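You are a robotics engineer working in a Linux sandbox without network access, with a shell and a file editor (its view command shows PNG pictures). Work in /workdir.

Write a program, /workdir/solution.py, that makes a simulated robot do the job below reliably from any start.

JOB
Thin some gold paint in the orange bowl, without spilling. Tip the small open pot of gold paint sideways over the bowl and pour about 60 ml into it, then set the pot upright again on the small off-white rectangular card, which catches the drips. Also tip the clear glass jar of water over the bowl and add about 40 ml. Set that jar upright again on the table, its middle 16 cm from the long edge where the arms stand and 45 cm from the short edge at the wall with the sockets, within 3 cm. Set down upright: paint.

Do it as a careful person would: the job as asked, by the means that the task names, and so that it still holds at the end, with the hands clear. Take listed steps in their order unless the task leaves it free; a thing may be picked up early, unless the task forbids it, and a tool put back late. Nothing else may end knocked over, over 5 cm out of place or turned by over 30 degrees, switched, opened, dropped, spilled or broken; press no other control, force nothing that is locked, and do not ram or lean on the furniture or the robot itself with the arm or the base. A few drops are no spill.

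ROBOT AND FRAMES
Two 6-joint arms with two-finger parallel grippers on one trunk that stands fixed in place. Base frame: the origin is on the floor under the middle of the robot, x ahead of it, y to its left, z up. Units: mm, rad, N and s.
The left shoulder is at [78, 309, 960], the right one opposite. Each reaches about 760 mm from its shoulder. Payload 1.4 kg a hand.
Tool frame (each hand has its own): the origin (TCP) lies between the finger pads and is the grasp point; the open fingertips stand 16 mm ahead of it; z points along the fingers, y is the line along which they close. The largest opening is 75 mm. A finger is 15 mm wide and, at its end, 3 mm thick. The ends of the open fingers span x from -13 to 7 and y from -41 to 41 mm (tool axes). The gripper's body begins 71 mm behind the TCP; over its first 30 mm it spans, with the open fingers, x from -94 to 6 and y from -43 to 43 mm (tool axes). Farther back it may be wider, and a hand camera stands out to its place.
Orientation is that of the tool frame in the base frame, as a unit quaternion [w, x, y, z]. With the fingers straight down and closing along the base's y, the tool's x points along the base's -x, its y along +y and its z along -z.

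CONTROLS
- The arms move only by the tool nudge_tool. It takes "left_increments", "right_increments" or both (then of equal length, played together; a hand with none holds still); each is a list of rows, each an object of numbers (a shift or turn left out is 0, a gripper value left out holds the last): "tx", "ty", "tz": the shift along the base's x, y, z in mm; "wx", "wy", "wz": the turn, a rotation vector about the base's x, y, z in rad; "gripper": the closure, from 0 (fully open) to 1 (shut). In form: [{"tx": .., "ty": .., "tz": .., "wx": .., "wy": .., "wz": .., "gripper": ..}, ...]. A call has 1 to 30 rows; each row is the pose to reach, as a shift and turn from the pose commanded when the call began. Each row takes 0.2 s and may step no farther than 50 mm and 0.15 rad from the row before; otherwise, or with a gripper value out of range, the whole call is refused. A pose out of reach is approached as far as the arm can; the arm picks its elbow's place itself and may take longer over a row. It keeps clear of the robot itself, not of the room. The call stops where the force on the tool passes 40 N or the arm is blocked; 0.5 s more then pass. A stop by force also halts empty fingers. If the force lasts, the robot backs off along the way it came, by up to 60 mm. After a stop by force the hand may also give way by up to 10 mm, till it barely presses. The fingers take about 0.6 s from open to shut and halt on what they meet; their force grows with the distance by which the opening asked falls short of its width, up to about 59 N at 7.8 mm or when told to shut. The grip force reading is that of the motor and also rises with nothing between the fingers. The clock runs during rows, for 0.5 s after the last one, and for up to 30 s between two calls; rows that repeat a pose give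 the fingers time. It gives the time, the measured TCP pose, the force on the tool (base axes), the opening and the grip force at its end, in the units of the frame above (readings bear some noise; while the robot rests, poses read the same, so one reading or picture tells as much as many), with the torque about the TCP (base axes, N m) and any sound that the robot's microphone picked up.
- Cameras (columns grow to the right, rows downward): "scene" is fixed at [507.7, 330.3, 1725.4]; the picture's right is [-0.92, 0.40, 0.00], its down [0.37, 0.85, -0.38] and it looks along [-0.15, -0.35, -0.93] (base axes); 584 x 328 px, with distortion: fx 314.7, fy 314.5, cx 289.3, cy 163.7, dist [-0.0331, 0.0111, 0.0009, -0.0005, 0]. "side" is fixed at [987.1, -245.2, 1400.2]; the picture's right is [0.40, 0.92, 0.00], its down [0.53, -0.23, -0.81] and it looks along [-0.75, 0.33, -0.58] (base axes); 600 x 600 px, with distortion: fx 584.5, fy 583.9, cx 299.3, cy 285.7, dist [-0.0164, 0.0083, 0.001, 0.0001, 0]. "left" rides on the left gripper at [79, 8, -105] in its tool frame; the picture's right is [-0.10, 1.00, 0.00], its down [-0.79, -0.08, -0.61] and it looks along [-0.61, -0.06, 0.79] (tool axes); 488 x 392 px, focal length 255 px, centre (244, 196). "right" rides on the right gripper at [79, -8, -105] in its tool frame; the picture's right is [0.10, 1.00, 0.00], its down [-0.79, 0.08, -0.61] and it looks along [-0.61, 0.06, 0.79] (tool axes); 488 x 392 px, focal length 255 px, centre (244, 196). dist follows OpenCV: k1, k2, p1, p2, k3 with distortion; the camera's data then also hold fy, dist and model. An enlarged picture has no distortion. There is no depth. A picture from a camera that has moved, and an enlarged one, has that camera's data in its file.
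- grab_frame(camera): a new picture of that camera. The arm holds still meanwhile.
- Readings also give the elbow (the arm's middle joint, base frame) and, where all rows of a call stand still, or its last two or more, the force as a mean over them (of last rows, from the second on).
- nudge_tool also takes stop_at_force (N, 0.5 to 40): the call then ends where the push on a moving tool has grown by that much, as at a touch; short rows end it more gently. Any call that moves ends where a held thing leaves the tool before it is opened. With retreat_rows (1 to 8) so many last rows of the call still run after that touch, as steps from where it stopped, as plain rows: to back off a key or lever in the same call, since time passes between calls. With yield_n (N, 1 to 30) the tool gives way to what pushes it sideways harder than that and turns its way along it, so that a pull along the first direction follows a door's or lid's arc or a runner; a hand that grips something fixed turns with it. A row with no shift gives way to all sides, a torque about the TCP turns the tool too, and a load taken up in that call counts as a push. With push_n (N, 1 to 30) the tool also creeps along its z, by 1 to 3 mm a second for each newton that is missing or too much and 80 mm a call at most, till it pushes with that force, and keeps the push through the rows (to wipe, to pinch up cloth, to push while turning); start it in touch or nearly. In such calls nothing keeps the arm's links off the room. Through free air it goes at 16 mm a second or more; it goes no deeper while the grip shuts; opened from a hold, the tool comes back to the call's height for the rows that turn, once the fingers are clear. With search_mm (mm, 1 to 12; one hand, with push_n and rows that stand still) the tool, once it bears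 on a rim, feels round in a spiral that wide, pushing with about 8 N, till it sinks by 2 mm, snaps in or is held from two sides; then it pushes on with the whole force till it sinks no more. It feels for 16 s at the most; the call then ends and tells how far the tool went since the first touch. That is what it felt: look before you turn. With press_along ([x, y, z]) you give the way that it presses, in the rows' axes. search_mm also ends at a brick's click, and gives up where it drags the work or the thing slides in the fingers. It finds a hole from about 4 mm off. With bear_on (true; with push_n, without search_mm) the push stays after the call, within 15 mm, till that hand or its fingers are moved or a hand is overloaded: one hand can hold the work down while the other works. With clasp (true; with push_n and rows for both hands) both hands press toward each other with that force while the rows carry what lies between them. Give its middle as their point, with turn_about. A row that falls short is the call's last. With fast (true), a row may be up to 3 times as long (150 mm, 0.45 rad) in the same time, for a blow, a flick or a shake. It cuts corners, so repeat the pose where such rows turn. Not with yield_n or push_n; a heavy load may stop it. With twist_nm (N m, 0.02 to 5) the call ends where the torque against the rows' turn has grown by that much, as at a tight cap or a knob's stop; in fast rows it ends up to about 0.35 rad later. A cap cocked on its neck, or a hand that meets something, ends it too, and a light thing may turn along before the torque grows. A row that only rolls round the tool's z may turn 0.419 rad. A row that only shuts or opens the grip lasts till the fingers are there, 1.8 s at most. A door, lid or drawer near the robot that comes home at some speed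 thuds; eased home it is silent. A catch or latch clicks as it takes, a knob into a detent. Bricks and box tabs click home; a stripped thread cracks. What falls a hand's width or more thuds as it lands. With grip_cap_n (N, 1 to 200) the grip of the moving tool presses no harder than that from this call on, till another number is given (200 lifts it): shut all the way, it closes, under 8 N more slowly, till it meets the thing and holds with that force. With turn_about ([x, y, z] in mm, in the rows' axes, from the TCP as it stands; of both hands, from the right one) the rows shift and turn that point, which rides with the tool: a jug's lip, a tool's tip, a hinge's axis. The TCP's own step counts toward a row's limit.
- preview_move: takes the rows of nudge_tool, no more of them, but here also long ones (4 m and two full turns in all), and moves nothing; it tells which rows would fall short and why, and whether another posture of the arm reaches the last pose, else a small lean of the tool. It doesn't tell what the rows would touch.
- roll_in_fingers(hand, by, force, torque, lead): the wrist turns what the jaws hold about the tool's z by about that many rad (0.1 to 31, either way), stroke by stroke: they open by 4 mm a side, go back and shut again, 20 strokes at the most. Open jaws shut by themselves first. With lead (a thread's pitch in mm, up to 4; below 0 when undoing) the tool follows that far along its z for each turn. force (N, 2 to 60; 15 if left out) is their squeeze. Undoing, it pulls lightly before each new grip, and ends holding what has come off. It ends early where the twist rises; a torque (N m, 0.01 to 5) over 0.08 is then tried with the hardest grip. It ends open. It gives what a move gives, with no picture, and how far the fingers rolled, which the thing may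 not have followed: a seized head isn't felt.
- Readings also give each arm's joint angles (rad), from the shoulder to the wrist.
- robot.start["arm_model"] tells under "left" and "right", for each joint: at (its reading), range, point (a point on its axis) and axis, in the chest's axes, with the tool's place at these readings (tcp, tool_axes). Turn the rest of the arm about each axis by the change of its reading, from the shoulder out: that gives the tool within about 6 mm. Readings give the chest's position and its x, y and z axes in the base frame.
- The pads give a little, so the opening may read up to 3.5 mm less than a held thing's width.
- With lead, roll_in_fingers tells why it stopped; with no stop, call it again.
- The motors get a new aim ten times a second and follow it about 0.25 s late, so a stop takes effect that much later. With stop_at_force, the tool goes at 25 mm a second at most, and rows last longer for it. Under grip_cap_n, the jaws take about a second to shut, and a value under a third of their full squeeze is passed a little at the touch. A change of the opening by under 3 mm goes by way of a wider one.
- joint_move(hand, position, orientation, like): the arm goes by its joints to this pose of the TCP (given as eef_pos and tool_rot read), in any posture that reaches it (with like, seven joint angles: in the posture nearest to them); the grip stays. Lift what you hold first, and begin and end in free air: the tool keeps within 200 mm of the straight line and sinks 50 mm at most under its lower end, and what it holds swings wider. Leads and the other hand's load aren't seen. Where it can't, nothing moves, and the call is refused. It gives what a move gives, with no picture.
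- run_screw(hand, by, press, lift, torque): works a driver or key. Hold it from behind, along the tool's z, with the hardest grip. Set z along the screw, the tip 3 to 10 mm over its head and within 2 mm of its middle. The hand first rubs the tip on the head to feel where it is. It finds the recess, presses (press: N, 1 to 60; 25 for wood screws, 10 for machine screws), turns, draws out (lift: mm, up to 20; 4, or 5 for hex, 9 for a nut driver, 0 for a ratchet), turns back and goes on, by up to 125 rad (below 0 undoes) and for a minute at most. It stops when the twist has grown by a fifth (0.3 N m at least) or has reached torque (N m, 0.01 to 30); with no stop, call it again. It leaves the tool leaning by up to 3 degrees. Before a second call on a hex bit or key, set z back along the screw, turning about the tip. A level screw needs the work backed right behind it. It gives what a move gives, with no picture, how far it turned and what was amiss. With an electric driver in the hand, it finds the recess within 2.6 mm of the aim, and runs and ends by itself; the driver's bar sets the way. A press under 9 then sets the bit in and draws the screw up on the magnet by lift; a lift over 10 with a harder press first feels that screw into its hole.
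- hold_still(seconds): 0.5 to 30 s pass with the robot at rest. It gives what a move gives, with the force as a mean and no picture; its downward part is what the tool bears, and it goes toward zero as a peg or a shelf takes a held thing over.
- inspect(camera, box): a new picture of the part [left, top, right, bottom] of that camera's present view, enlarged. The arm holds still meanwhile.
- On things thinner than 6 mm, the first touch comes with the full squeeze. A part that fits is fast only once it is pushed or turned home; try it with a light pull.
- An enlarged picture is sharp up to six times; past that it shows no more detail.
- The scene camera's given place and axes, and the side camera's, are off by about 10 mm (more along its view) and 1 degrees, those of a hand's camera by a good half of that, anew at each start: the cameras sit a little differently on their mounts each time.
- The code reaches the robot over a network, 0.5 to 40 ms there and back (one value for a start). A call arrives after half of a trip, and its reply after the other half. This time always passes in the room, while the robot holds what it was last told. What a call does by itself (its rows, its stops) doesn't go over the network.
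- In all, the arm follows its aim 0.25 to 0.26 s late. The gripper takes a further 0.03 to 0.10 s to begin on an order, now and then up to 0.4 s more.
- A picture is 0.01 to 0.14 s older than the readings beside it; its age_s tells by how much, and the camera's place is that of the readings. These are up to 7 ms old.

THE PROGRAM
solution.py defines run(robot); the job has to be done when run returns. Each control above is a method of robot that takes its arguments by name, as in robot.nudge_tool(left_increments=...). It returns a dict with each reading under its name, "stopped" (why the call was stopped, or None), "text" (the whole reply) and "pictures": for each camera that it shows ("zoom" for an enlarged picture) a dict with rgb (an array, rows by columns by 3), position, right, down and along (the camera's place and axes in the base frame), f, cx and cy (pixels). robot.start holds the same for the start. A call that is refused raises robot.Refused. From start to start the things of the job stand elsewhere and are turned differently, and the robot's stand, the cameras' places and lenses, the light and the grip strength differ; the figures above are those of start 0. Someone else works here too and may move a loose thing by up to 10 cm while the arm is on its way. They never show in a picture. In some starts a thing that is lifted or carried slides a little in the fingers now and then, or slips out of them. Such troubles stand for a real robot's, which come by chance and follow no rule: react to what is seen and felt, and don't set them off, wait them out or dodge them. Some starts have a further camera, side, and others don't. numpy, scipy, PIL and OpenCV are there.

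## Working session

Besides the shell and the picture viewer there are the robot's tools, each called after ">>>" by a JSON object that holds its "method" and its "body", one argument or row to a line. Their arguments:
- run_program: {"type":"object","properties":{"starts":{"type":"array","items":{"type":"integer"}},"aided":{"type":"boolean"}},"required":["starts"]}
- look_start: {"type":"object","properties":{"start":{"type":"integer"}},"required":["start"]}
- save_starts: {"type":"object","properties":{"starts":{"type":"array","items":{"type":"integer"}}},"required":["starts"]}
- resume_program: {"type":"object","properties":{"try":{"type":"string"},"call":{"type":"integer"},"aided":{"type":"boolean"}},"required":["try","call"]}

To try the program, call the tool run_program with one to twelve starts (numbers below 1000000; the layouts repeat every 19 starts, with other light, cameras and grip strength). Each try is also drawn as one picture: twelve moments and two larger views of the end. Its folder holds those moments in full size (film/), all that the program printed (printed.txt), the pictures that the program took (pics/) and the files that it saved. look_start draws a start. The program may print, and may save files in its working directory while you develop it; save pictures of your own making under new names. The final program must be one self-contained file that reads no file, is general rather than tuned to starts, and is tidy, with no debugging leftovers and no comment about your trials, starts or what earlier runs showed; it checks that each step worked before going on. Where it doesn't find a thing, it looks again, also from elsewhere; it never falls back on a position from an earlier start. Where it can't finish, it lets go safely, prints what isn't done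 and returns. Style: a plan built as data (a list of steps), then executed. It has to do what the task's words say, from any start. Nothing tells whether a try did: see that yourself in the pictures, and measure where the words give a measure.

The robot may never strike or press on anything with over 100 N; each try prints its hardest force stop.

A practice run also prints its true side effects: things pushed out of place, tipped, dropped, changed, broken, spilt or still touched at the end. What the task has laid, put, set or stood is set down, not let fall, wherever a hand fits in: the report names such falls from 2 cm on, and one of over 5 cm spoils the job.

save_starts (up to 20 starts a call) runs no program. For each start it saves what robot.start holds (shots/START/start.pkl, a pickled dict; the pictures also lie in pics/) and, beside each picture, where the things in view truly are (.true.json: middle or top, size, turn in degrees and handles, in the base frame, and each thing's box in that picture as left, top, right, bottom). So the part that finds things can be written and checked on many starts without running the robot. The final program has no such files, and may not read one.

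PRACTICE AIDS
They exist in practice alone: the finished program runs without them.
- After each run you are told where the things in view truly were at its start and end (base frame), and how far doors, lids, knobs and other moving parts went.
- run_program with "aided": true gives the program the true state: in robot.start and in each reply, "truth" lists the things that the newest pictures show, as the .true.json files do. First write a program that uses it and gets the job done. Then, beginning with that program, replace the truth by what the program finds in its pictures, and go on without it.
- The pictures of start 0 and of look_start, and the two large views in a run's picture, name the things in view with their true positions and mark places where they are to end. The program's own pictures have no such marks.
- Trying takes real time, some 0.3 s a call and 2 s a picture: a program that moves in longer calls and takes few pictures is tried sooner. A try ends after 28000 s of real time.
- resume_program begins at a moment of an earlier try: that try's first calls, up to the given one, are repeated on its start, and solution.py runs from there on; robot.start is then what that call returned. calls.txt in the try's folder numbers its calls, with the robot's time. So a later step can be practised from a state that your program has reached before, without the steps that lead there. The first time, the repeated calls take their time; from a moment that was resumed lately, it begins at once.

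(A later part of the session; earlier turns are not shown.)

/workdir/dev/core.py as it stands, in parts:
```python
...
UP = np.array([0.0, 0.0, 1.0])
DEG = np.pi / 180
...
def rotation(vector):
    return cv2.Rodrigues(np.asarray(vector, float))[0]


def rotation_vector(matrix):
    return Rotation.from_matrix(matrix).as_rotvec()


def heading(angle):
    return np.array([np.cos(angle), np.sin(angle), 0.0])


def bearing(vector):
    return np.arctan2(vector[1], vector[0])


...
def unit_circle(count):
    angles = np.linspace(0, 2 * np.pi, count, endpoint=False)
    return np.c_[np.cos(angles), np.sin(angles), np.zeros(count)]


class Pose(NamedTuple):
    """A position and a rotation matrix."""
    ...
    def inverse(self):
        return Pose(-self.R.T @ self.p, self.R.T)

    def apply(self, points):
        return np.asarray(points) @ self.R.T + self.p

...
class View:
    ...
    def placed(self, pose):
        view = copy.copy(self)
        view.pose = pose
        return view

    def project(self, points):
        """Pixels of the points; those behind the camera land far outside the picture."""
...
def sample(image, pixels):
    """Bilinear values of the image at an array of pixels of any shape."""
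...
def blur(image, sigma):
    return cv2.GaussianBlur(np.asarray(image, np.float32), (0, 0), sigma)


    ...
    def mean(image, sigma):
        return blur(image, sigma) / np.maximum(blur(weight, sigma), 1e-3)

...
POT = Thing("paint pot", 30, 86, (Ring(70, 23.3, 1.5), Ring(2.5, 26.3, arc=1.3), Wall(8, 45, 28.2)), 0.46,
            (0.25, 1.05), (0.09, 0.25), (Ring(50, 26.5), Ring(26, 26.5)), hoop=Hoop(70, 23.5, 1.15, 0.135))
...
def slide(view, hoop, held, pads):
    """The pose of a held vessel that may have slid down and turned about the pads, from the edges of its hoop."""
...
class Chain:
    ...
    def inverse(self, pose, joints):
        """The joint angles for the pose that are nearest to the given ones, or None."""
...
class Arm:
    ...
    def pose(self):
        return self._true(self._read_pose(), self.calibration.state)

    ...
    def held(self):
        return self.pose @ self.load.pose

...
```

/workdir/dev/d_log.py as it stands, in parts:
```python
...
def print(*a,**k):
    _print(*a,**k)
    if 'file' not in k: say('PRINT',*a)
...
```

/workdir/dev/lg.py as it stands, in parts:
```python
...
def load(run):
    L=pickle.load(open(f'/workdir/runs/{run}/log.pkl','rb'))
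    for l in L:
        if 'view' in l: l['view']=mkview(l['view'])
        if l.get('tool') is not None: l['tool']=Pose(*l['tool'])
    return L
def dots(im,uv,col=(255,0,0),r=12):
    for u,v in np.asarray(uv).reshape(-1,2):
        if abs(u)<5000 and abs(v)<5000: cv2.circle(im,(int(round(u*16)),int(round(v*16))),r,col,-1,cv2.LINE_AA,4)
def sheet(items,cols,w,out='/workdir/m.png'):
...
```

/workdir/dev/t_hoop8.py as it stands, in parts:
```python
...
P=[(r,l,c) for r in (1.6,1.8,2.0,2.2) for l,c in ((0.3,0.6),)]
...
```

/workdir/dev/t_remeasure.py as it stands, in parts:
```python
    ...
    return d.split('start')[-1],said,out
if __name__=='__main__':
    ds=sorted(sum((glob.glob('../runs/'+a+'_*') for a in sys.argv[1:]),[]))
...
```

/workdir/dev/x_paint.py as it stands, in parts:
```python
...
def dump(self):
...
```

View /workdir/m.png

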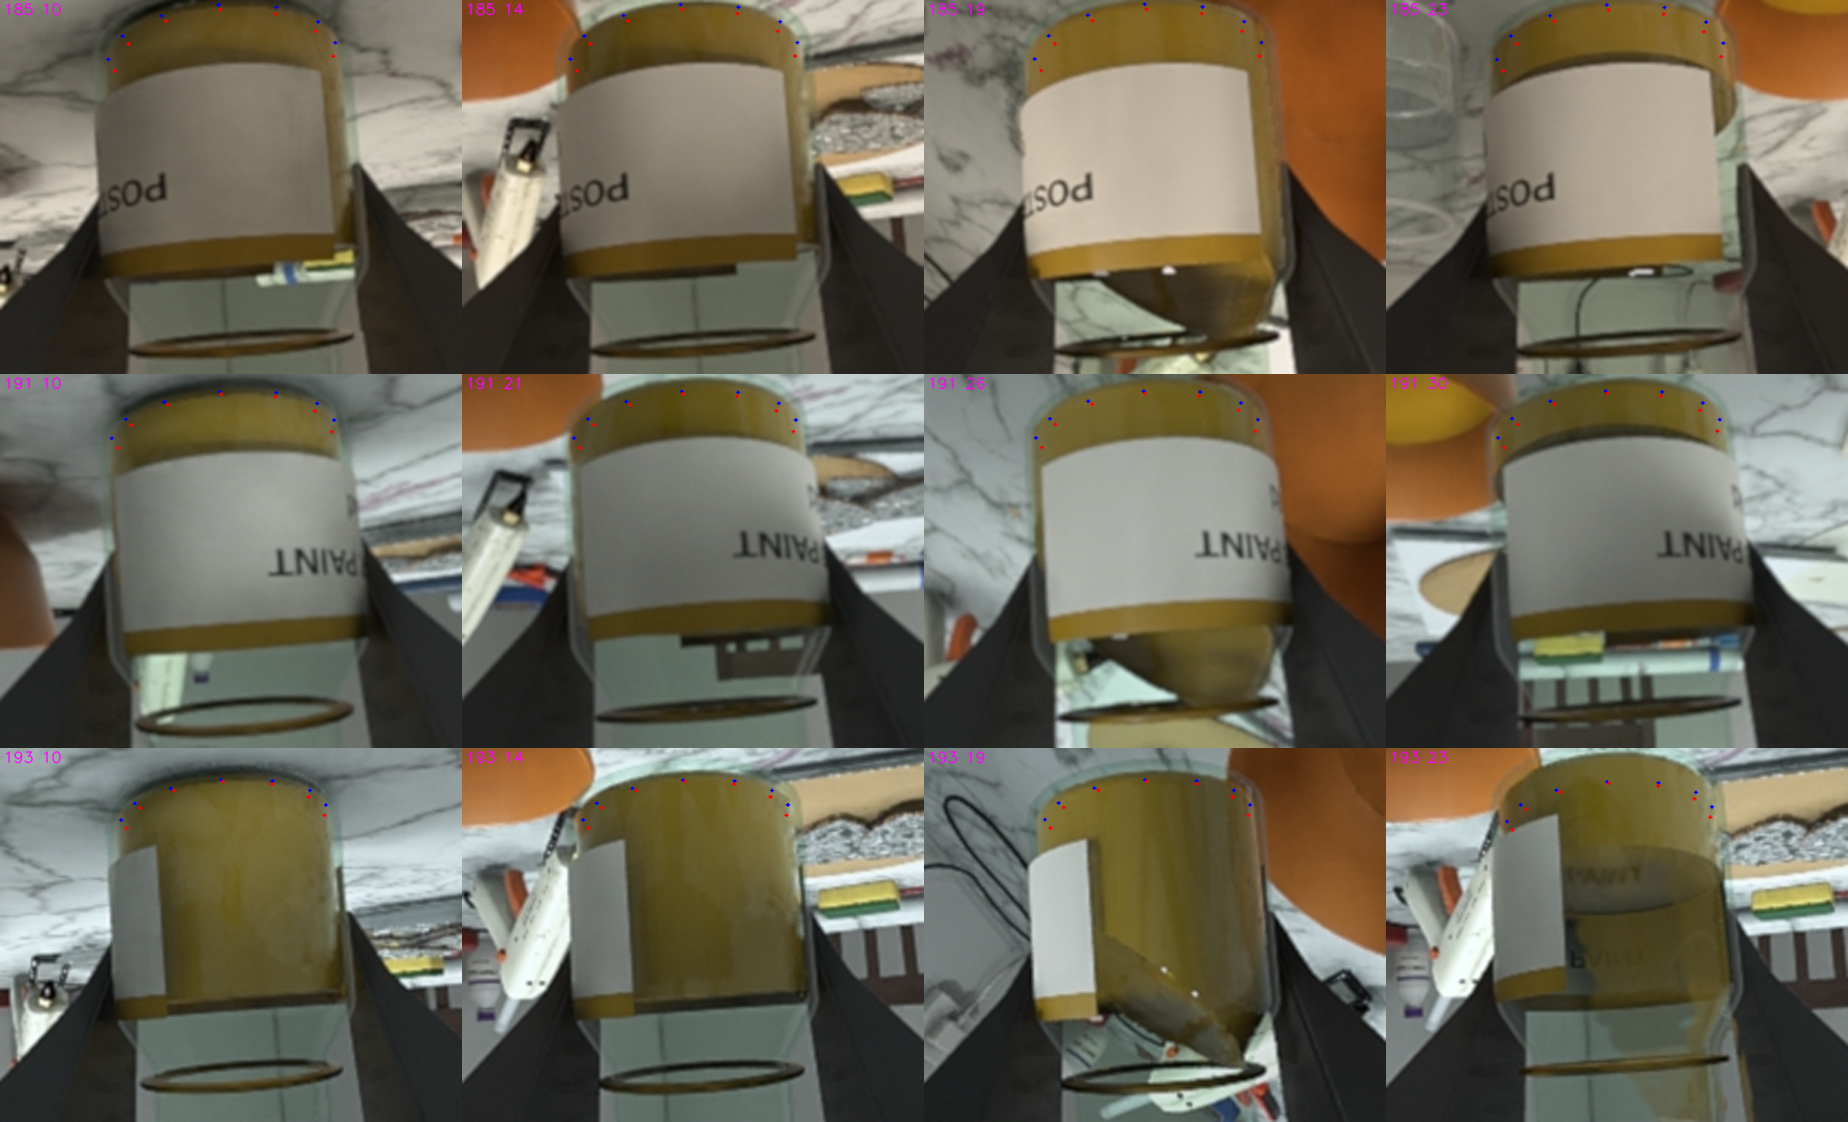

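```bash
cd /workdir/dev; cat > mk_pots.py <<'E'
from lg import *
import glob,sys
out=[]
for f in sorted(glob.glob('../runs/*/log.pkl')):
    run=f.split('/')[-2]
    if int(run[:3])<16: continue
    try: L=load(run)
    except Exception as e: print(run,'x'); continue
    seq=[]
    for i,l in enumerate(L):
        if l['tag']!='rim' or not l['load'] or l['load'][0]!='paint pot' or 'mount' not in l: continue
        p=L[i-1]; t=[t for t in (p.get('truth') or []) if t['name']=='poster paint jar']
        m=Pose(*l['mount']); first='pick_up' in p['tag'] and (l['tool']@Pose(*l['load'][1])).p[2]<760
        seq.append(dict(run=run,i=i,first=first,tag=p['tag'],raw=p['view'].placed(m),zoom=l['view'].placed(m),tool=l['tool'],load=Pose(*l['load'][1]),truth=t[0] if t else None,gap=l['gap']))
    if seq: out.append(seq)
pickle.dump(out,open('/tmp/pots.pkl','wb'))
print(len(out),sum(map(len,out)))
for seq in out:
    s=''
    for e in seq:
        if e['first']: ref=e['load']; z0=None if e['truth'] is None else (e['tool']@ref).apply(43*UP)[2]-e['truth']['centre'][2]; s+=' ||'
        if e['truth'] is None: s+=' .'; continue
        h=e['tool']@ref
        turns=np.arange(-3,20,0.25); tl=[(h@Pose(np.zeros(3),rotation([0,-t*DEG,0]))).tilt/DEG for t in turns]
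        err=np.abs(np.array(tl)-e['truth']['tilt']); ok=turns[err<=max(0.5,err.min()+0.01)]
        s+=' [%d: d%.0f t%.0f..%.0f]'%(h.tilt/DEG,h.apply(43*UP)[2]-e['truth']['centre'][2]-(z0 or 0),ok.min(),ok.max())
    if '[' in s: print(seq[0]['run'][:3],seq[0]['run'][9:],s)
E
python3 mk_pots.py
```

```text
34 261
016 114  || [0: d0 t-0..0] [1: d0 t0..3] [0: d0 t-0..2] [43: d1 t-1..0] [0: d-0 t-0..2] [0: d-0 t0..0] [0: d-0 t0..1]
016 126  || [0: d0 t-0..0] [1: d1 t-0..2] [0: d0 t-2..1] [43: d0 t0..2] [1: d1 t-0..2] [1: d1 t-1..1] [0: d1 t-2..1]
016 47  || [0: d0 t-0..0] [1: d1 t0..3] [1: d0 t-0..2] [43: d-0 t0..2] [1: d1 t-3..4] [0: d1 t3..4] [0: d1 t-3..4] [0: d1 t-3..4]
016 83  || [0: d0 t-0..0] [1: d0 t-1..4] [0: d1 t6..7] [43: d1 t6..8] [1: d2 t6..7] [0: d2 t9..10] [0: d3 t8..9] || [0: d0 t-0..0] [0: d-2 t-0..2] [0: d-2 t-0..0] [0: d-1 t-0..0]
016 96  || [0: d0 t-0..0] [1: d-1 t-1..4] [0: d-1 t-0..0] [43: d-0 t-1..0] [0: d-1 t-0..2] [0: d-3 t-1..2] [0: d-1 t-0..0]
017 41  || [0: d0 t-0..0] [1: d-1 t-0..4] [0: d-0 t-1..2] [43: d0 t0..2] [1: d-1 t-2..0] [0: d-2 t-0..2] [0: d-1 t-0..2]
017 43  || [0: d0 t-0..0] [1: d1 t0..2] [0: d1 t0..1] [43: d1 t-2..-0] [0: d1 t-1..2] [0: d3 t3..4] [2: d2 t1..4]
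017 49  || [0: d0 t-0..0] [1: d-1 t-1..4] [0: d-1 t-1..2] [43: d-1 t-1..0] [1: d0 t-0..2] [1: d-1 t-3..3] [3: d-1 t2..5] [4: d0 t3..6]
017 54  || [0: d0 t-0..0] [1: d0 t0..3] [0: d-1 t-0..0] [44: d1 t-0..1] [1: d0 t-0..2] [0: d2 t-3..3] [2: d2 t-1..6]
017 62  || [0: d0 t-0..0] [1: d1 t0..2] [0: d1 t-1..2] [43: d1 t-1..0] [1: d0 t-1..3] [0: d-0 t-0..0] [0: d-0 t-0..2]
017 72  || [0: d0 t-0..0] || [0: d0 t-0..0] [1: d1 t-0..4] [0: d1 t0..1] [43: d0 t0..1] [1: d0 t0..2] [0: d-1 t0..1] [0: d-1 t-0..0] [0: d-0 t-1..2]
018 42  || [0: d0 t-0..0] [1: d-0 t-1..4] [0: d-1 t0..0] [43: d-1 t-1..0] [1: d-1 t-0..4] [45: d-2 t-0..1] [1: d-1 t-1..3] [0: d-1 t0..1] [1: d-2 t-0..2]
018 44  || [0: d0 t-0..0] [1: d-0 t-1..4] [0: d-0 t-0..2] [43: d1 t-1..0] [1: d1 t0..2] [44: d0 t0..1] [1: d1 t-1..3] [0: d-1 t-2..1] [0: d0 t-1..2]
018 46  || [0: d0 t-0..0] [1: d1 t-0..4] [1: d1 t0..3] [43: d2 t-1..0] [1: d1 t0..2] [45: d1 t-0..1] [2: d2 t-0..4] [0: d1 t0..1] [1: d1 t0..3]
018 48  || [0: d0 t-0..0] [1: d0 t-1..4] [0: d1 t-0..0] [43: d1 t-1..0] [1: d1 t-0..2] [44: d1 t-1..0] [1: d1 t-2..3] [0: d-0 t-1..2] [0: d-0 t-0..0]
018 52  || [0: d0 t-0..0]
018 53  || [0: d0 t-0..0] [1: d-0 t-0..4] [0: d-0 t0..0] [44: d1 t-0..0] [2: d-19 t0..5] [1: d30 t6..7] [1: d3 t-3..6] [47: d2 t5..6] [4: d2 t4..6] [5: d2 t5..6] [5: d2 t4..7]
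019 133  || [0: d0 t-0..0] [1: d1 t-1..4] [0: d1 t-1..2] [44: d5 t-1..-0] [0: d1 t-1..2] [0: d1 t-1..2] [1: d-0 t-0..2]
019 134  || [0: d0 t-0..0] [1: d-0 t-0..4] [1: d-0 t-0..4] [43: d-1 t-1..0] [1: d-2 t-2..2] [0: d-3 t-1..-0] [0: d-1 t-0..0]
019 136  || [0: d0 t-0..0] [1: d-0 t-1..4] [0: d-1 t0..0] [44: d-1 t-1..1] [1: d-2 t-0..1] [1: d-2 t-0..2] [0: d-0 t-0..2]
019 44  || [0: d0 t-0..0] [1: d0 t0..3] [1: d0 t-0..2] [44: d1 t-0..1] [1: d-1 t-1..1] [0: d-1 t-1..2] [0: d-0 t-1..2]
019 46  || [0: d0 t-0..0] [1: d1 t-0..4] [1: d1 t0..3] [44: d2 t-0..1] [1: d2 t-2..3] [0: d1 t-0..0] [0: d1 t-0..2]
019 53  || [0: d0 t-0..0] [1: d-0 t-1..4] [0: d-0 t-0..0] [44: d1 t-0..1] [1: d-1 t-1..1] [0: d0 t-2..2] [2: d3 t-2..6]
020 135  || [0: d0 t-0..0] [1: d1 t0..2] [0: d0 t-1..2] [43: d0 t-1..0] [1: d-1 t-1..4] [43: d1 t-1..0] [0: d0 t-1..2] [0: d0 t-1..1] [0: d0 t-1..2]
020 137  || [0: d0 t-0..0] || [0: d0 t-0..0] [2: d2 t0..5] [1: d1 t0..2] [44: d4 t-1..0] [2: d2 t-0..4] [44: d4 t-1..0] [1: d1 t0..1] [1: d1 t-1..4] [1: d0 t-0..2]
020 138  || [0: d0 t-0..0] [1: d-1 t-1..4] [0: d-1 t-1..2] [44: d-0 t-0..1] [0: d-2 t-1..2] [43: d-1 t-0..0] [0: d-1 t-1..2] [0: d-1 t0..0] [1: d-0 t0..2]
020 140  || [0: d0 t-0..0] [1: d0 t-1..4] [1: d-1 t-0..4] [44: d1 t-0..1] [1: d0 t-1..4] [43: d1 t-1..0] [1: d-1 t0..3] [0: d0 t-2..3] [2: d1 t2..3]
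021 142  || [0: d0 t-0..0] [1: d1 t-1..4] [1: d-0 t-1..4] [44: d1 t-0..1] [1: d0 t-1..1] [0: d-0 t-1..2] [0: d0 t-0..2] [0: d0 t-1..2]
021 143  || [0: d0 t-0..0] [1: d1 t-1..4] [1: d0 t-0..2] [43: d1 t-1..0] [0: d0 t-1..1] [0: d0 t-1..0] [0: d0 t-0..0] [0: d1 t-1..2]
021 144  || [0: d0 t-0..0] [1: d0 t0..3] [0: d2 t-2..3] [45: d2 t3..4] [8: d2 t6..10] [8: d2 t8..10] [9: d2 t8..10] [9: d2 t9..10]
021 145  || [0: d0 t-0..0] [1: d2 t0..2] [1: d2 t-1..4] [43: d3 t0..2] [1: d2 t-0..2] [0: d2 t-0..2] [1: d2 t-0..1] [0: d0 t0..1]
050 185  || [0: d0 t-0..0] [1: d0 t0..3] [0: d1 t0..1] [43: d1 t0..1] [7: d0 t-1..16]
050 191  || [0: d0 t-0..0] [1: d1 t0..3] [1: d1 t-0..2] [45: d2 t4..5] [4: d1 t3..5] [47: d2 t3..4] [11: d1 t4..18]
050 193  || [0: d0 t-0..0] [1: d-1 t-0..4] [0: d-0 t0..1] [43: d-1 t1..3] [1: d3 t4..4]
```

```bash
cd /workdir/dev; cat > t_s3.py <<'E'
from lg import *
S=pickle.load(open('/tmp/pots.pkl','rb'))
acc=[]; 
for seq in S:
    for a,b in zip(seq,seq[1:]):
        if a['first'] and not b['first']:
            h=slide(a['zoom'],POT.hoop,a['load'],a['load'].inverse().p); v=b['raw']
            eye=h.inverse().apply(v.pose.p); e=bearing(eye); side=heading(e+np.pi/2)
            y,z=np.meshgrid(np.arange(-40,40,0.1),np.arange(40,-20,-0.1))
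            im=sample(np.log(v.rgb+12.).astype(np.float32),v.project(h.apply(y[...,None]*side+z[...,None]*UP)))
            acc.append((im-im.mean(),eye))
A=np.mean([a for a,_ in acc],0); E=np.array([e for _,e in acc]); print(len(acc),E.mean(0),E.std(0))
im=(255*(A-A.min())/(A.max()-A.min())).astype(np.uint8); g=A[...,1]-A[...,2]; g=(255*(g-g.min())/(g.max()-g.min())).astype(np.uint8)
g=np.repeat(g[...,None],3,-1); eye=np.array([-np.hypot(*E.mean(0)[:2]),0,E.mean(0)[2]])
def pr(P):
    t=(0-eye[0])/(P[:,0]-eye[0]); Q=eye+(P-eye)*t[:,None]; return np.c_[(Q[:,1]+40)*10,(40-Q[:,2])*10]
for I in (im,g):
    arc=np.array([heading(np.pi+t*DEG) for t in range(-80,81,10)])
    dots(I,pr(26.5*arc+3*UP),(0,0,255),40)
    for s in(-1,1): dots(I,pr(np.array([26.5*heading(np.pi+s*79*DEG)+z*UP for z in range(4,30,2)])),(255,0,0),40)
sheet([('rgb',im),('gold',g)],2,800)
E
python3 t_s3.py
```

```text
34 [-128.72072021    6.91584329   56.33056415] [7.42447825 3.05904149 3.2177302 ]
```

View /workdir/m.png

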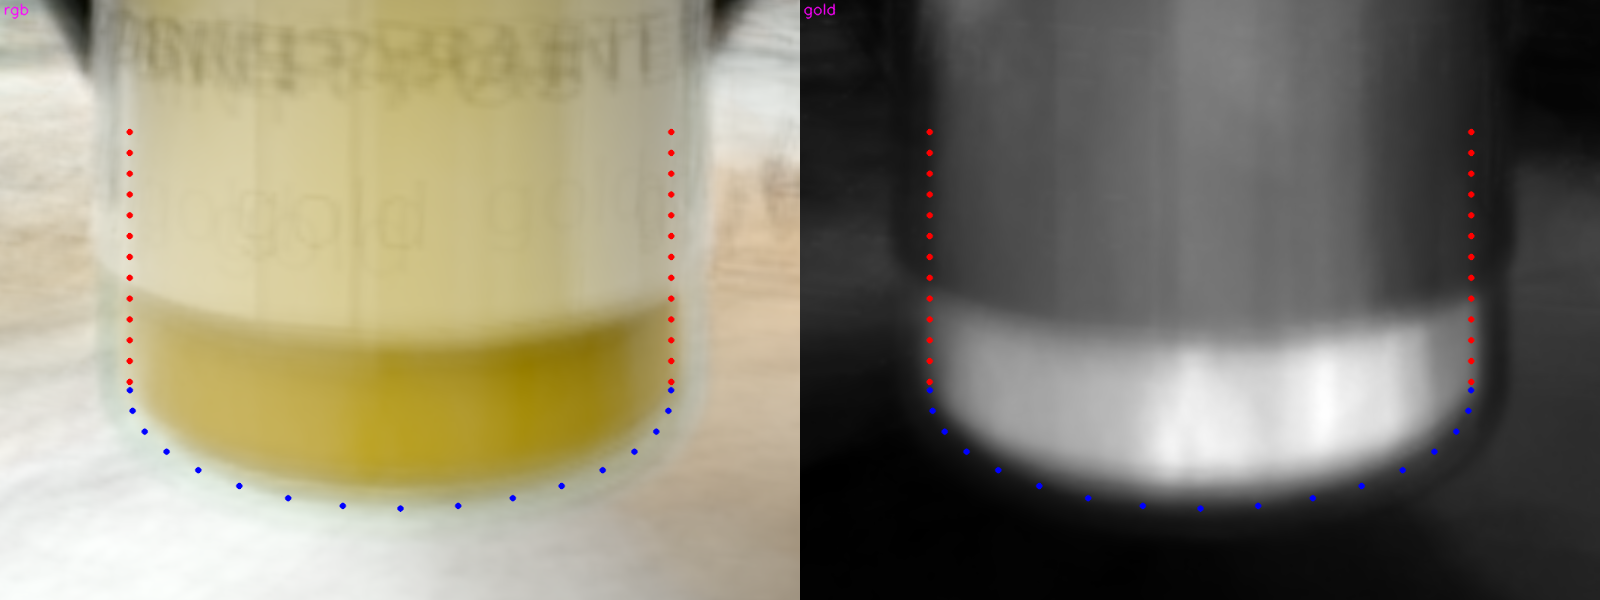

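```bash
cd /workdir/dev; cat > t_s4.py <<'E'
from lg import *
S=pickle.load(open('/tmp/pots.pkl','rb'))
def truth_turn(e,ref):
    if e['truth'] is None: return None
    h=e['tool']@ref; turns=np.arange(-1,14,0.25); tl=[(h@Pose(np.zeros(3),rotation([0,-t*DEG,0]))).tilt/DEG for t in turns]
    err=np.abs(np.array(tl)-e['truth']['tilt']); ok=turns[err<=max(0.5,err.min()+0.01)]; return ok.min(),ok.max()
def walls(v,h,chan):
    eye=h.inverse().apply(v.pose.p); e=bearing(eye); rs=np.arange(23.5,29.5,0.1); out=[]
    sh=blur(np.log(v.rgb+12.),0.6)
    for s in(-1,1):
        d=heading(e+s*78*DEG); P=rs[:,None,None]*d+np.arange(7,15,0.5)[:,None]*UP
        a,b=(sample(sh,v.project(h.apply(P+k*d))) for k in(-0.5,0.5))
        g=(a-b); g=g[...,1]-g[...,2] if chan==0 else -g[...,2] if chan==1 else np.linalg.norm(g,axis=-1)
        p=g.mean(1); out.append(rs[p.argmax()])
    return np.array(out)
if __name__=='__main__':
  for seq in S:
    s=''
    for e in seq:
        if e['first']: ref=cur=slide(e['zoom'],POT.hoop,e['load'],e['load'].inverse().p); ref0=e['load']; w0=None; s+=' ||'
        else: cur=slide(e['zoom'],POT.hoop,cur,cur.inverse().p)
        drop=cur.inverse().p[2]-ref.inverse().p[2]; h=ref@Pose(-drop*UP,np.eye(3))
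        w=np.array([walls(e['raw'],h,c).sum() for c in (0,1)])
        if w0 is None: w0=w
        t=truth_turn(e,ref0); est=-rotation_vector(ref0.R.T@cur.R)[1]/DEG
        s+=' [%s h%.1f w%.0f,%.0f]'%('' if t is None else '%.0f..%.0f'%t,est,*((1-w/w0)/0.0046))
    print(seq[0]['run'][9:],s.replace('-0.0','0.0').replace('-0','0'))
E
python3 t_s4.py
```

```text
114  || [0..0 h1.0 w0,0] [0..3 h0.5 w19,3] [0..2 h0.5 w-2,-3] [-1..0 h0.5 w-1,-2] [0..2 h0.5 w0,-3] [0..0 h0.5 w-1,-2] [0..1 h0.5 w7,-4]
126  || [0..0 h0.5 w0,0] [0..2 h0.5 w-15,-13] [-1..1 h0.5 w3,0] [0..2 h0.5 w-6,-5] [0..2 h0.5 w-7,-8] [-1..1 h0.5 w17,-8] [-1..1 h0.5 w-6,-5]
47  || [0..0 h0.5 w0,0] [0..3 h0.5 w17,-2] [0..2 h0.5 w-8,-16] [0..2 h0.5 w-14,-13] [3..4 h3.0 w13,-6] [3..4 h3.0 w1,0] [3..4 h3.0 w0,-12] [3..4 h3.0 w-3,-13]
83  || [0..0 h0.5 w0,0] [-1..4 h4.0 w1,-12] [6..7 h4.5 w6,-9] [6..8 h5.5 w0,-3] [6..7 h7.0 w-1,-6] [9..10 h8.5 w2,-2] [8..9 h8.5 w0,-11] || [0..0 h0.5 w0,0] [0..2 h0.5 w8,4] [0..0 h0.5 w12,-2] [0..0 h0.5 w2,-2]
96  || [0..0 h0.5 w0,0] [-1..4 h0.5 w-4,2] [0..0 h0.5 w-5,4] [-1..0 h0.5 w-2,0] [0..2 h0.5 w-2,-3] [-1..2 h0.5 w2,2] [0..0 h0.0 w-2,4]
41  || [0..0 h0.5 w0,0] [0..4 h0.5 w0,-1] [-1..2 h0.5 w8,6] [0..2 h0.5 w8,-1] [-1..0 h0.5 w8,-6] [0..2 h0.5 w-1,-7] [0..2 h0.5 w-5,-7]
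43  || [0..0 h0.0 w0,0] [0..2 h0.0 w4,-5] [0..1 h0.0 w5,-13] [-1..0 h0.0 w-2,-11] [-1..2 h0.0 w2,-7] [3..4 h1.5 w-6,-7] [1..4 h1.5 w-1,-9]
49  || [0..0 h0.5 w0,0] [-1..4 h0.5 w4,-6] [-1..2 h0.5 w-3,7] [-1..0 h0.5 w-9,2] [0..2 h0.5 w0,7] [2..3 h3.5 w-18,-9] [2..5 h3.5 w-8,0] [3..6 h3.5 w2,0]
54  || [0..0 h0.5 w0,0] [0..3 h0.5 w12,10] [0..0 h0.5 w-3,-4] [0..1 h1.0 w-4,-9] [0..2 h0.5 w-1,-4] [2..3 h3.5 w0,0] [-1..6 h7.5 w3,0]
62  || [0..0 h0.5 w0,0] [0..2 h0.5 w-14,-12] [-1..2 h0.5 w-12,-11] [-1..0 h0.5 w-12,-13] [-1..3 h0.5 w-5,-9] [0..0 h0.5 w1,-8] [0..2 h0.5 w-6,-7]
72  || [0..0 h0.5 w0,0] || [0..0 h0.5 w0,0] [0..4 h0.5 w-2,-3] [0..1 h0.5 w12,10] [0..1 h0.5 w-9,-11] [0..2 h9.0 w-3,-4] [0..1 h9.0 w-12,-4] [0..0 h9.5 w-12,-4] [-1..2 h9.5 w-2,-4]
42  || [0..0 h0.5 w0,0] [-1..4 h0.5 w-1,0] [0..0 h0.5 w-13,-2] [-1..0 h1.0 w-19,-7] [0..4 h1.0 w-15,-6] [0..1 h0.5 w-11,-2] [-1..3 h1.0 w-12,-5] [0..1 h1.0 w-12,-2] [0..2 h1.0 w-14,-3]
44  || [0..0 h0.5 w0,0] [-1..4 h0.5 w12,-12] [0..2 h0.5 w-5,-12] [-1..0 h0.5 w-11,-3] [0..2 h0.5 w0,-3] [0..1 h0.5 w-2,-3] [-1..3 h0.5 w0,-3] [-1..1 h0.5 w1,-2] [-1..2 h0.5 w0,-2]
46  || [0..0 h0.5 w0,0] [0..4 h0.5 w0,5] [0..3 h0.5 w-2,-7] [-1..0 h0.5 w-5,-9] [0..2 h1.0 w0,-17] [0..1 h1.0 w-13,-17] [0..4 h1.0 w-3,-7] [0..1 h1.0 w-5,-8] [0..3 h1.0 w-8,-11]
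48  || [0..0 h0.5 w0,0] [-1..4 h0.5 w-12,-6] [0..0 h0.5 w-13,-8] [-1..0 h1.0 w-10,-12] [0..2 h0.0 w-11,-5] [-1..0 h0.0 w-13,-9] [-1..3 h0.0 w-8,-2] [-1..2 h0.0 w-3,-7] [0..0 h0.0 w-11,-5]
52  || [0..0 h0.5 w0,0]
53  || [0..0 h0.5 w0,0] [0..4 h0.5 w-27,9] [0..0 h0.5 w-12,-3] [0..0 h0.5 w-22,-10] [0..5 h1.5 w-14,-4] [6..7 h1.5 w-22,-11] [5..6 h5.0 w-15,1] [5..6 h5.5 w-26,-13] [4..6 h5.5 w-13,-1] [5..6 h5.5 w-10,-2] [4..7 h5.5 w-15,-2]
133  || [0..0 h0.5 w0,0] [-1..4 h0.5 w-4,3] [-1..2 h0.5 w-4,-5] [-1..0 h0.5 w-2,-7] [-1..2 h0.5 w3,1] [-1..2 h0.5 w1,-3] [0..2 h0.5 w-4,-5]
134  || [0..0 h0.5 w0,0] [0..4 h0.5 w-10,-1] [0..4 h0.5 w-8,-1] [-1..0 h0.5 w-9,-6] [1..2 h0.5 w-5,-1] [-1..0 h0.0 w-1,-8] [0..0 h0.5 w-7,-4]
136  || [0..0 h0.5 w0,0] [-1..4 h0.5 w-2,2] [0..0 h0.5 w9,0] [-1..1 h0.5 w1,2] [0..1 h0.5 w11,10] [0..2 h0.5 w1,-2] [0..2 h0.5 w2,-1]
44  || [0..0 h0.5 w0,0] [0..3 h0.5 w-1,-1] [0..2 h0.5 w-7,-7] [0..1 h0.5 w-12,-4] [-1..1 h0.5 w0,-2] [-1..2 h0.5 w0,-1] [-1..2 h0.5 w-1,-2]
46  || [0..0 h0.5 w0,0] [0..4 h0.5 w0,-13] [0..3 h0.5 w0,-4] [0..1 h0.5 w1,-3] [-1..3 h0.5 w-4,-9] [0..0 h0.5 w-1,-4] [0..2 h0.5 w-2,-3]
53  || [0..0 h0.5 w0,0] [-1..4 h0.5 w-28,9] [0..0 h0.5 w-10,5] [0..1 h0.5 w-25,-10] [-1..1 h0.5 w-19,-6] [1..2 h2.0 w-18,-6] [6..6 h5.0 w-17,-1]
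135  || [0..0 h0.5 w0,0] [0..2 h0.5 w0,-17] [-1..2 h0.5 w-4,-18] [-1..0 h0.5 w0,-13] [-1..4 h0.5 w4,-10] [-1..0 h0.5 w-8,-18] [-1..2 h0.5 w0,-5] [-1..1 h0.5 w0,-12] [-1..2 h0.5 w1,-12]
137  || [0..0 h0.5 w0,0] || [0..0 h1.0 w0,0] [0..5 h1.0 w1,-1] [0..2 h1.0 w0,3] [-1..0 h1.0 w4,6] [0..4 h0.5 w-12,-9] [-1..0 h1.0 w-24,-9] [0..1 h0.5 w-6,-10] [-1..4 h0.5 w-2,-9] [0..2 h0.5 w-12,-15]
138  || [0..0 h0.5 w0,0] [-1..4 h0.5 w1,-2] [-1..2 h0.5 w10,-12] [0..1 h0.5 w-1,0] [-1..2 h0.5 w2,-3] [0..0 h0.5 w-2,-9] [-1..2 h0.5 w1,-3] [0..0 h0.5 w9,4] [0..2 h0.5 w2,-4]
140  || [0..0 h0.5 w0,0] [-1..4 h1.0 w2,2] [0..4 h1.0 w-4,-2] [0..1 h0.5 w10,9] [-1..4 h0.5 w-6,-3] [-1..0 h1.0 w-6,-5] [0..3 h1.0 w-7,-6] [2..3 h2.5 w3,-2] [2..3 h2.5 w-5,-3]
142  || [0..0 h0.5 w0,0] [-1..4 h0.5 w2,-2] [-1..4 h0.5 w-4,-5] [0..1 h0.5 w-14,-13] [-1..1 h0.5 w-2,-4] [-1..2 h0.5 w3,0] [0..2 h0.5 w11,9] [-1..2 h0.5 w-3,-5]
143  || [0..0 h0.5 w0,0] [-1..4 h0.5 w-12,-4] [0..2 h0.5 w-6,1] [-1..0 h0.5 w-12,-9] [-1..1 h0.5 w-10,-3] [-1..0 h0.5 w-8,-3] [0..0 h0.5 w-2,3] [-1..2 h0.5 w-9,-4]
144  || [0..0 h0.5 w0,0] [0..3 h0.5 w-7,-13] [-1..3 h2.5 w3,2] [3..4 h9.0 w3,4] [6..10 h9.0 w6,9] [8..10 h9.0 w10,10] [8..10 h9.0 w10,10] [9..10 h9.0 w9,11]
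145  || [0..0 h0.5 w0,0] [0..2 h0.5 w-2,-10] [-1..4 h0.5 w-8,-2] [0..2 h0.5 w-22,-1] [0..2 h0.5 w-7,-1] [0..2 h0.5 w0,-4] [0..1 h0.5 w-4,-7] [0..1 h0.5 w-5,-7]
185  || [0..0 h0.5 w0,0] [0..3 h0.5 w0,-1] [0..1 h0.5 w0,-2] [0..1 h8.0 w-3,-2] [-1..0 h8.0 w-12,-13]
191  || [0..0 h0.5 w0,0] [0..3 h2.0 w-2,-2] [0..2 h2.0 w14,-12] [4..5 h5.0 w-6,-7] [3..5 h5.0 w-3,-4] [3..4 h10.5 w-6,2] [4..4 h10.5 w-7,-13]
193  || [0..0 h0.5 w0,0] [0..4 h0.5 w-3,-4] [0..1 h0.5 w9,9] [1..3 h0.5 w0,0] [4..4 h6.5 w7,9]
```

```bash
cd /workdir/dev; cat > t_s5.py <<'E'
from lg import *
import sys
from t_s4 import S,truth_turn
items=[]
want=sys.argv[1].split(',')
for seq in S:
    if seq[0]['run'][9:] not in want: continue
    row=[]
    for e in seq:
        if e['first']: ref=cur=slide(e['zoom'],POT.hoop,e['load'],e['load'].inverse().p); ref0=e['load']
        else: cur=slide(e['zoom'],POT.hoop,cur,cur.inverse().p)
        v=e['zoom']; u,w=v.project(cur.apply(70*UP)); im=cv2.getRectSubPix(v.rgb,(372,110),(float(u),float(w)))
        im=(255*(im/np.percentile(v.rgb,97)).clip(0,1)**0.7).astype(np.uint8)
        t=truth_turn(e,ref0); est=-rotation_vector(ref0.R.T@cur.R)[1]/DEG
        row.append(('%s %s h%.1f'%(e['run'][9:],'' if t is None else '%.0f..%.0f'%t,est),im))
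    n=len(row); items+=[row[k] for k in np.linspace(0,n-1,5).round().astype(int)]
sheet(items,5,372)
E
python3 t_s5.py 47,83,49,54,72,53,144,185,191,193
```

```text
(no output)
```

View /workdir/m.png

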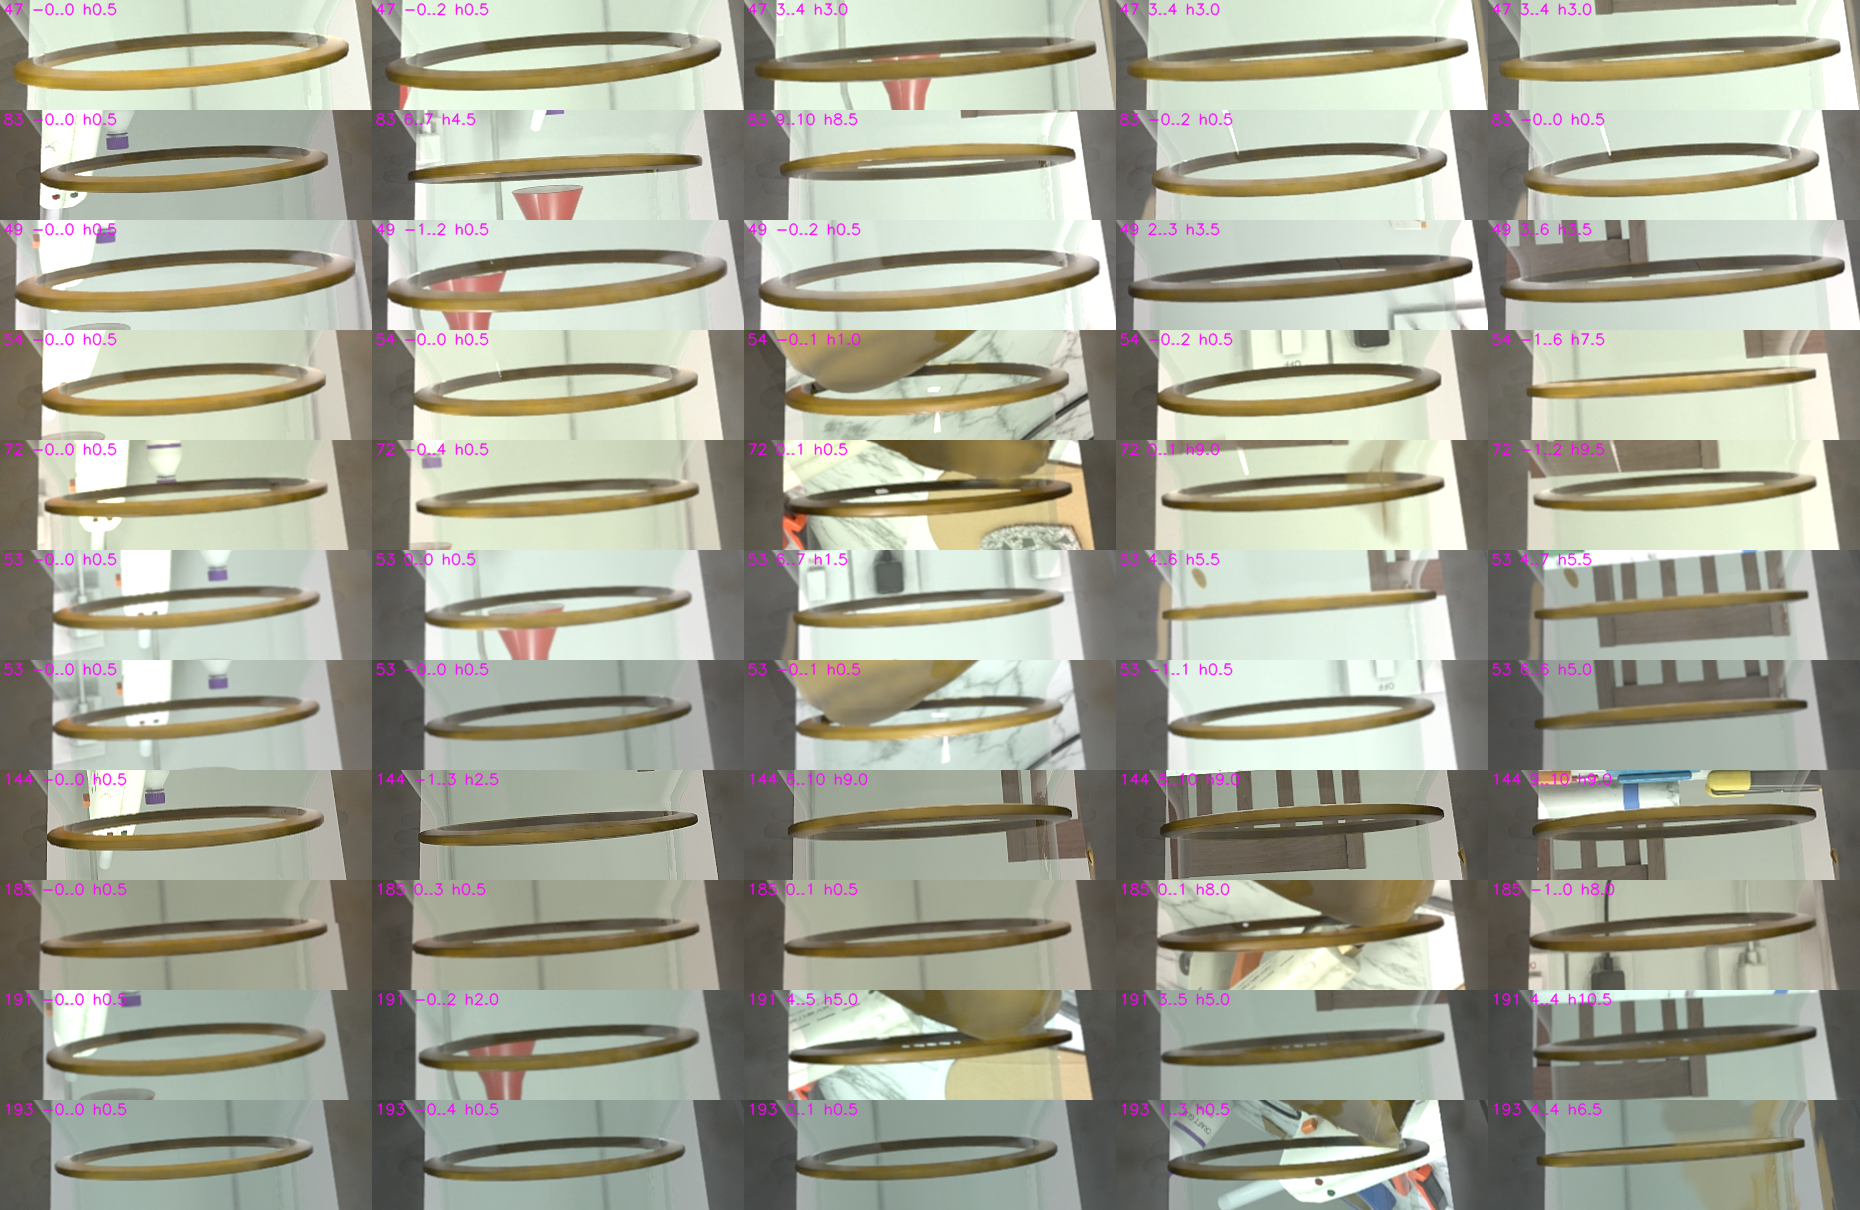

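```bash
cd /workdir/dev; cat > t_s6.py <<'E'
from lg import *
import sys
from t_s4 import S,truth_turn
def slide2(view,hoop,held,pads,W=1.0,info=None,prior=0.004):
    drops, turns = np.mgrid[-3:40:0.2, -2:13:0.5].reshape(2, -1)
    axes = Rotation.from_rotvec(np.outer(turns * DEG, [0, -1, 0])).as_matrix()
    shifts = pads - axes @ pads - drops[:, None] * UP
    around = np.array([point for point in unit_circle(44) if abs(point[0]) > 0.3])
    core = hoop.radius * around + hoop.height * UP
    aside = np.cross(np.cross(UP, around), core - held.inverse().apply(view.pose.p))
    aside *= hoop.tube / np.linalg.norm(aside, axis=1, keepdims=True)
    shade=blur(np.log(view.rgb + 12.0), 1.0)
    down, across = np.linalg.norm(np.gradient(shade, axis=(0, 1)), axis=-1)
    steps = np.maximum(down - 0.7 * across, 0)
    inner, middle, outer = (view.project(held.apply(edge @ axes.transpose(0, 2, 1) + shifts[:, None])) for edge in (core - aside, core, core + aside))
    inner,outer=sample(steps,inner),sample(steps,outer)
    scores = np.sqrt(inner / (inner + hoop.contrast) * outer / (outer + hoop.contrast)).mean(1)
    gold=sample(shade[...,1]-shade[...,2],middle); far=around[:,0]>0
    tint=np.median(gold[:,~far],1)-np.median(gold[:,far],1)
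    total=scores+W*np.minimum(tint,0)- prior * np.hypot(drops, turns)
    best = np.argmax(total)
    other=np.argmax(np.where(abs(turns-turns[best])>=2.5,total,-9))
    if info is not None: info.update(score=scores[best],tint=tint[best],margin=total[best]-total[other],alt=turns[other]-turns[best],alt_tint=tint[other],drop=drops[best])
    return held @ Pose(shifts[best], axes[best])
if __name__=='__main__':
  W=float(sys.argv[1])
  for seq in S:
    s=''
    for e in seq:
        I={}
        if e['first']: cur=ref0=e['load']; s+=' ||'
        cur=slide2(e['zoom'],POT.hoop,cur,cur.inverse().p,W,I)
        t=truth_turn(e,ref0); est=-rotation_vector(ref0.R.T@cur.R)[1]/DEG
        bad=t is not None and not t[0]-1.6<est<t[1]+1.6
        s+=' [%s%.1f c%.2f m%.2f%s]'%('BAD %.0f..%.0f '%t if bad else '',est,I['tint'],I['margin'],' alt%+.0f'%I['alt'] if I['margin']<0.05 else '')
    print(seq[0]['run'][9:],s.replace('-0.0 ','0.0 ').replace('0.','.'))
E
python3 t_s6.py 1.0
```

```text
114  || [1.0 c.31 m.27] [.5 c.43 m.34] [.5 c.36 m.35] [.5 c.56 m.19] [.5 c.41 m.37] [.5 c.44 m.36] [.5 c.41 m.37]
126  || [.5 c.41 m.15] [.5 c.43 m.15] [.5 c.47 m.20] [.5 c.50 m.09] [.5 c.26 m.12] [.5 c.51 m.13] [.5 c.53 m.11]
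47  || [.5 c.44 m.28] [.5 c.44 m.29] [.5 c.42 m.30] [.5 c.35 m.20] [3.0 c.56 m.10] [3.0 c.61 m.14] [3.0 c.60 m.15] [3.0 c.58 m.15]
83  || [.5 c.45 m.16] [4.0 c.54 m.04 alt+3] [BAD 6..7 4.5 c.03 m.00 alt+2] [5.5 c.08 m.18] [7.0 c.57 m.03 alt-2] [8.5 c.49 m.10] [8.5 c.53 m.32] || [.5 c.34 m.29] [.5 c.35 m.28] [.5 c.29 m.29] [.5 c.32 m.28]
96  || [.5 c.55 m.15] [.5 c.52 m.12] [.5 c.57 m.10] [.5 c.51 m.11] [.5 c.53 m.14] [.5 c.48 m.12] [.0 c.55 m.13]
41  || [.5 c.48 m.17] [.5 c.48 m.18] [.5 c.49 m.19] [.5 c.49 m.13] [.5 c.33 m.13] [.5 c.42 m.12] [.5 c.51 m.13]
43  || [.0 c.46 m.15] [.0 c.52 m.11] [.0 c.52 m.13] [.0 c.46 m.08] [.0 c.61 m.13] [BAD 3..4 1.5 c-.02 m.17] [1.5 c-.03 m.15]
49  || [.5 c.44 m.34] [.5 c.44 m.34] [.5 c.43 m.35] [.5 c.42 m.19] [.5 c.48 m.27] [3.5 c.52 m.17] [3.5 c.50 m.16] [3.5 c.53 m.13]
54  || [.5 c.44 m.30] [.5 c.46 m.33] [.5 c.49 m.32] [1.0 c.51 m.18] [.5 c.39 m.30] [3.5 c.54 m.10] [7.5 c.06 m.09]
62  || [.5 c.37 m.35] [.5 c.36 m.37] [.5 c.40 m.35] [.5 c.51 m.24] [.5 c.35 m.38] [.5 c.32 m.35] [.5 c.30 m.36]
72  || [.5 c.56 m.15] || [.5 c.57 m.11] [.5 c.52 m.10] [.5 c.52 m.08] [.5 c.49 m.08] [.5 c.19 m.13] [.5 c.43 m.07] [.5 c.44 m.07] [.5 c.48 m.08]
42  || [.5 c.35 m.32] [.5 c.42 m.38] [.5 c.44 m.37] [1.0 c.35 m.23] [1.0 c.41 m.34] [.5 c.34 m.29] [1.0 c.40 m.29] [1.0 c.40 m.30] [1.0 c.42 m.31]
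44  || [.5 c.57 m.15] [.5 c.59 m.16] [.5 c.59 m.17] [.5 c.45 m.09] [.5 c.54 m.15] [.5 c.47 m.17] [.5 c.53 m.15] [.5 c.57 m.15] [.5 c.58 m.13]
46  || [.5 c.44 m.18] [.5 c.45 m.18] [.5 c.44 m.11] [.5 c.45 m.05] [1.0 c.47 m.10] [1.0 c.52 m.12] [1.0 c.47 m.08] [1.0 c.38 m.12] [1.0 c.54 m.13]
48  || [.5 c.51 m.17] [.5 c.54 m.14] [.5 c.53 m.12] [1.0 c.46 m.06] [.0 c.54 m.13] [.0 c.56 m.13] [.0 c.54 m.14] [.0 c.50 m.12] [.0 c.56 m.09]
52  || [.5 c.49 m.12]
53  || [.5 c.39 m.10] [.5 c.46 m.11] [.5 c.44 m.11] [.5 c.52 m.04 alt+3] [1.5 c.49 m.09] [BAD 6..7 1.5 c.56 m.12] [5.0 c.01 m.34] [5.5 c.04 m.27] [5.5 c.03 m.35] [5.5 c-.00 m.14] [5.5 c.01 m.26]
133  || [.5 c.40 m.27] [.5 c.48 m.26] [.5 c.45 m.25] [.5 c.53 m.20] [.5 c.43 m.29] [.5 c.45 m.26] [.5 c.44 m.27]
134  || [.5 c.42 m.20] [.5 c.44 m.20] [.5 c.40 m.23] [.5 c.46 m.16] [.5 c.44 m.22] [.0 c.43 m.21] [.5 c.43 m.21]
136  || [.5 c.39 m.29] [.5 c.43 m.38] [.5 c.47 m.38] [.5 c.43 m.29] [.5 c.41 m.34] [.5 c.41 m.32] [.5 c.45 m.33]
44  || [.5 c.55 m.15] [.5 c.54 m.15] [.5 c.54 m.15] [.5 c.40 m.04 alt+3] [.5 c.59 m.12] [.5 c.52 m.13] [.5 c.58 m.13]
46  || [.5 c.46 m.19] [.5 c.39 m.18] [.5 c.34 m.20] [.5 c.51 m.17] [.5 c.45 m.19] [.5 c.38 m.18] [.5 c.41 m.18]
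53  || [.5 c.41 m.12] [.5 c.41 m.12] [.5 c.48 m.13] [.5 c.50 m.06] [.5 c.47 m.12] [2.0 c.48 m.07] [5.0 c.14 m.13]
135  || [.5 c.37 m.29] [.5 c.37 m.29] [.5 c.35 m.29] [.5 c.45 m.20] [.5 c.39 m.25] [.5 c.24 m.12] [.5 c.37 m.27] [.5 c.33 m.27] [.5 c.41 m.28]
137  || [.5 c.41 m.27] || [1.0 c.41 m.27] [1.0 c.46 m.28] [1.0 c.43 m.27] [1.0 c.48 m.21] [.5 c.46 m.25] [1.0 c.32 m.17] [.5 c.25 m.26] [.5 c.44 m.24] [.5 c.49 m.24]
138  || [.5 c.39 m.30] [.5 c.41 m.32] [.5 c.45 m.33] [.5 c.48 m.23] [.5 c.38 m.31] [.5 c.41 m.20] [.5 c.36 m.32] [.5 c.28 m.30] [.5 c.38 m.29]
140  || [.5 c.37 m.28] [1.0 c.33 m.28] [1.0 c.26 m.32] [.5 c.45 m.29] [.5 c.35 m.31] [1.0 c.53 m.20] [1.0 c.38 m.32] [2.5 c.51 m.10] [2.5 c.50 m.11]
142  || [.5 c.52 m.14] [.5 c.52 m.14] [.5 c.49 m.13] [.5 c.42 m.05 alt+3] [.5 c.54 m.13] [.5 c.52 m.14] [.5 c.52 m.11] [.5 c.53 m.11]
143  || [.5 c.37 m.31] [.5 c.43 m.34] [.5 c.39 m.34] [.5 c.52 m.20] [.5 c.42 m.37] [.5 c.37 m.35] [.5 c.34 m.34] [.5 c.35 m.34]
144  || [.5 c.46 m.15] [.5 c.51 m.14] [2.5 c.56 m.11] [3.0 c.37 m.01 alt+4] [9.0 c.52 m.13] [9.0 c.50 m.26] [9.0 c.52 m.31] [9.0 c.51 m.25]
145  || [.5 c.46 m.24] [.5 c.48 m.24] [.5 c.51 m.25] [.5 c.42 m.11] [.5 c.52 m.23] [.5 c.47 m.23] [.5 c.46 m.23] [.5 c.52 m.21]
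185  || [.5 c.53 m.10] [.5 c.56 m.10] [.5 c.52 m.10] [.5 c.49 m.08] [.0 c.47 m.09]
191  || [.5 c.42 m.30] [2.0 c.41 m.13] [2.0 c.47 m.19] [5.0 c.41 m.03 alt+4] [5.0 c.38 m.13] [4.5 c.49 m.06] [4.5 c.37 m.09]
193  || [.5 c.48 m.16] [.5 c.44 m.15] [.5 c.53 m.18] [.5 c.40 m.15] [BAD 4..4 6.5 c.05 m.17]
```

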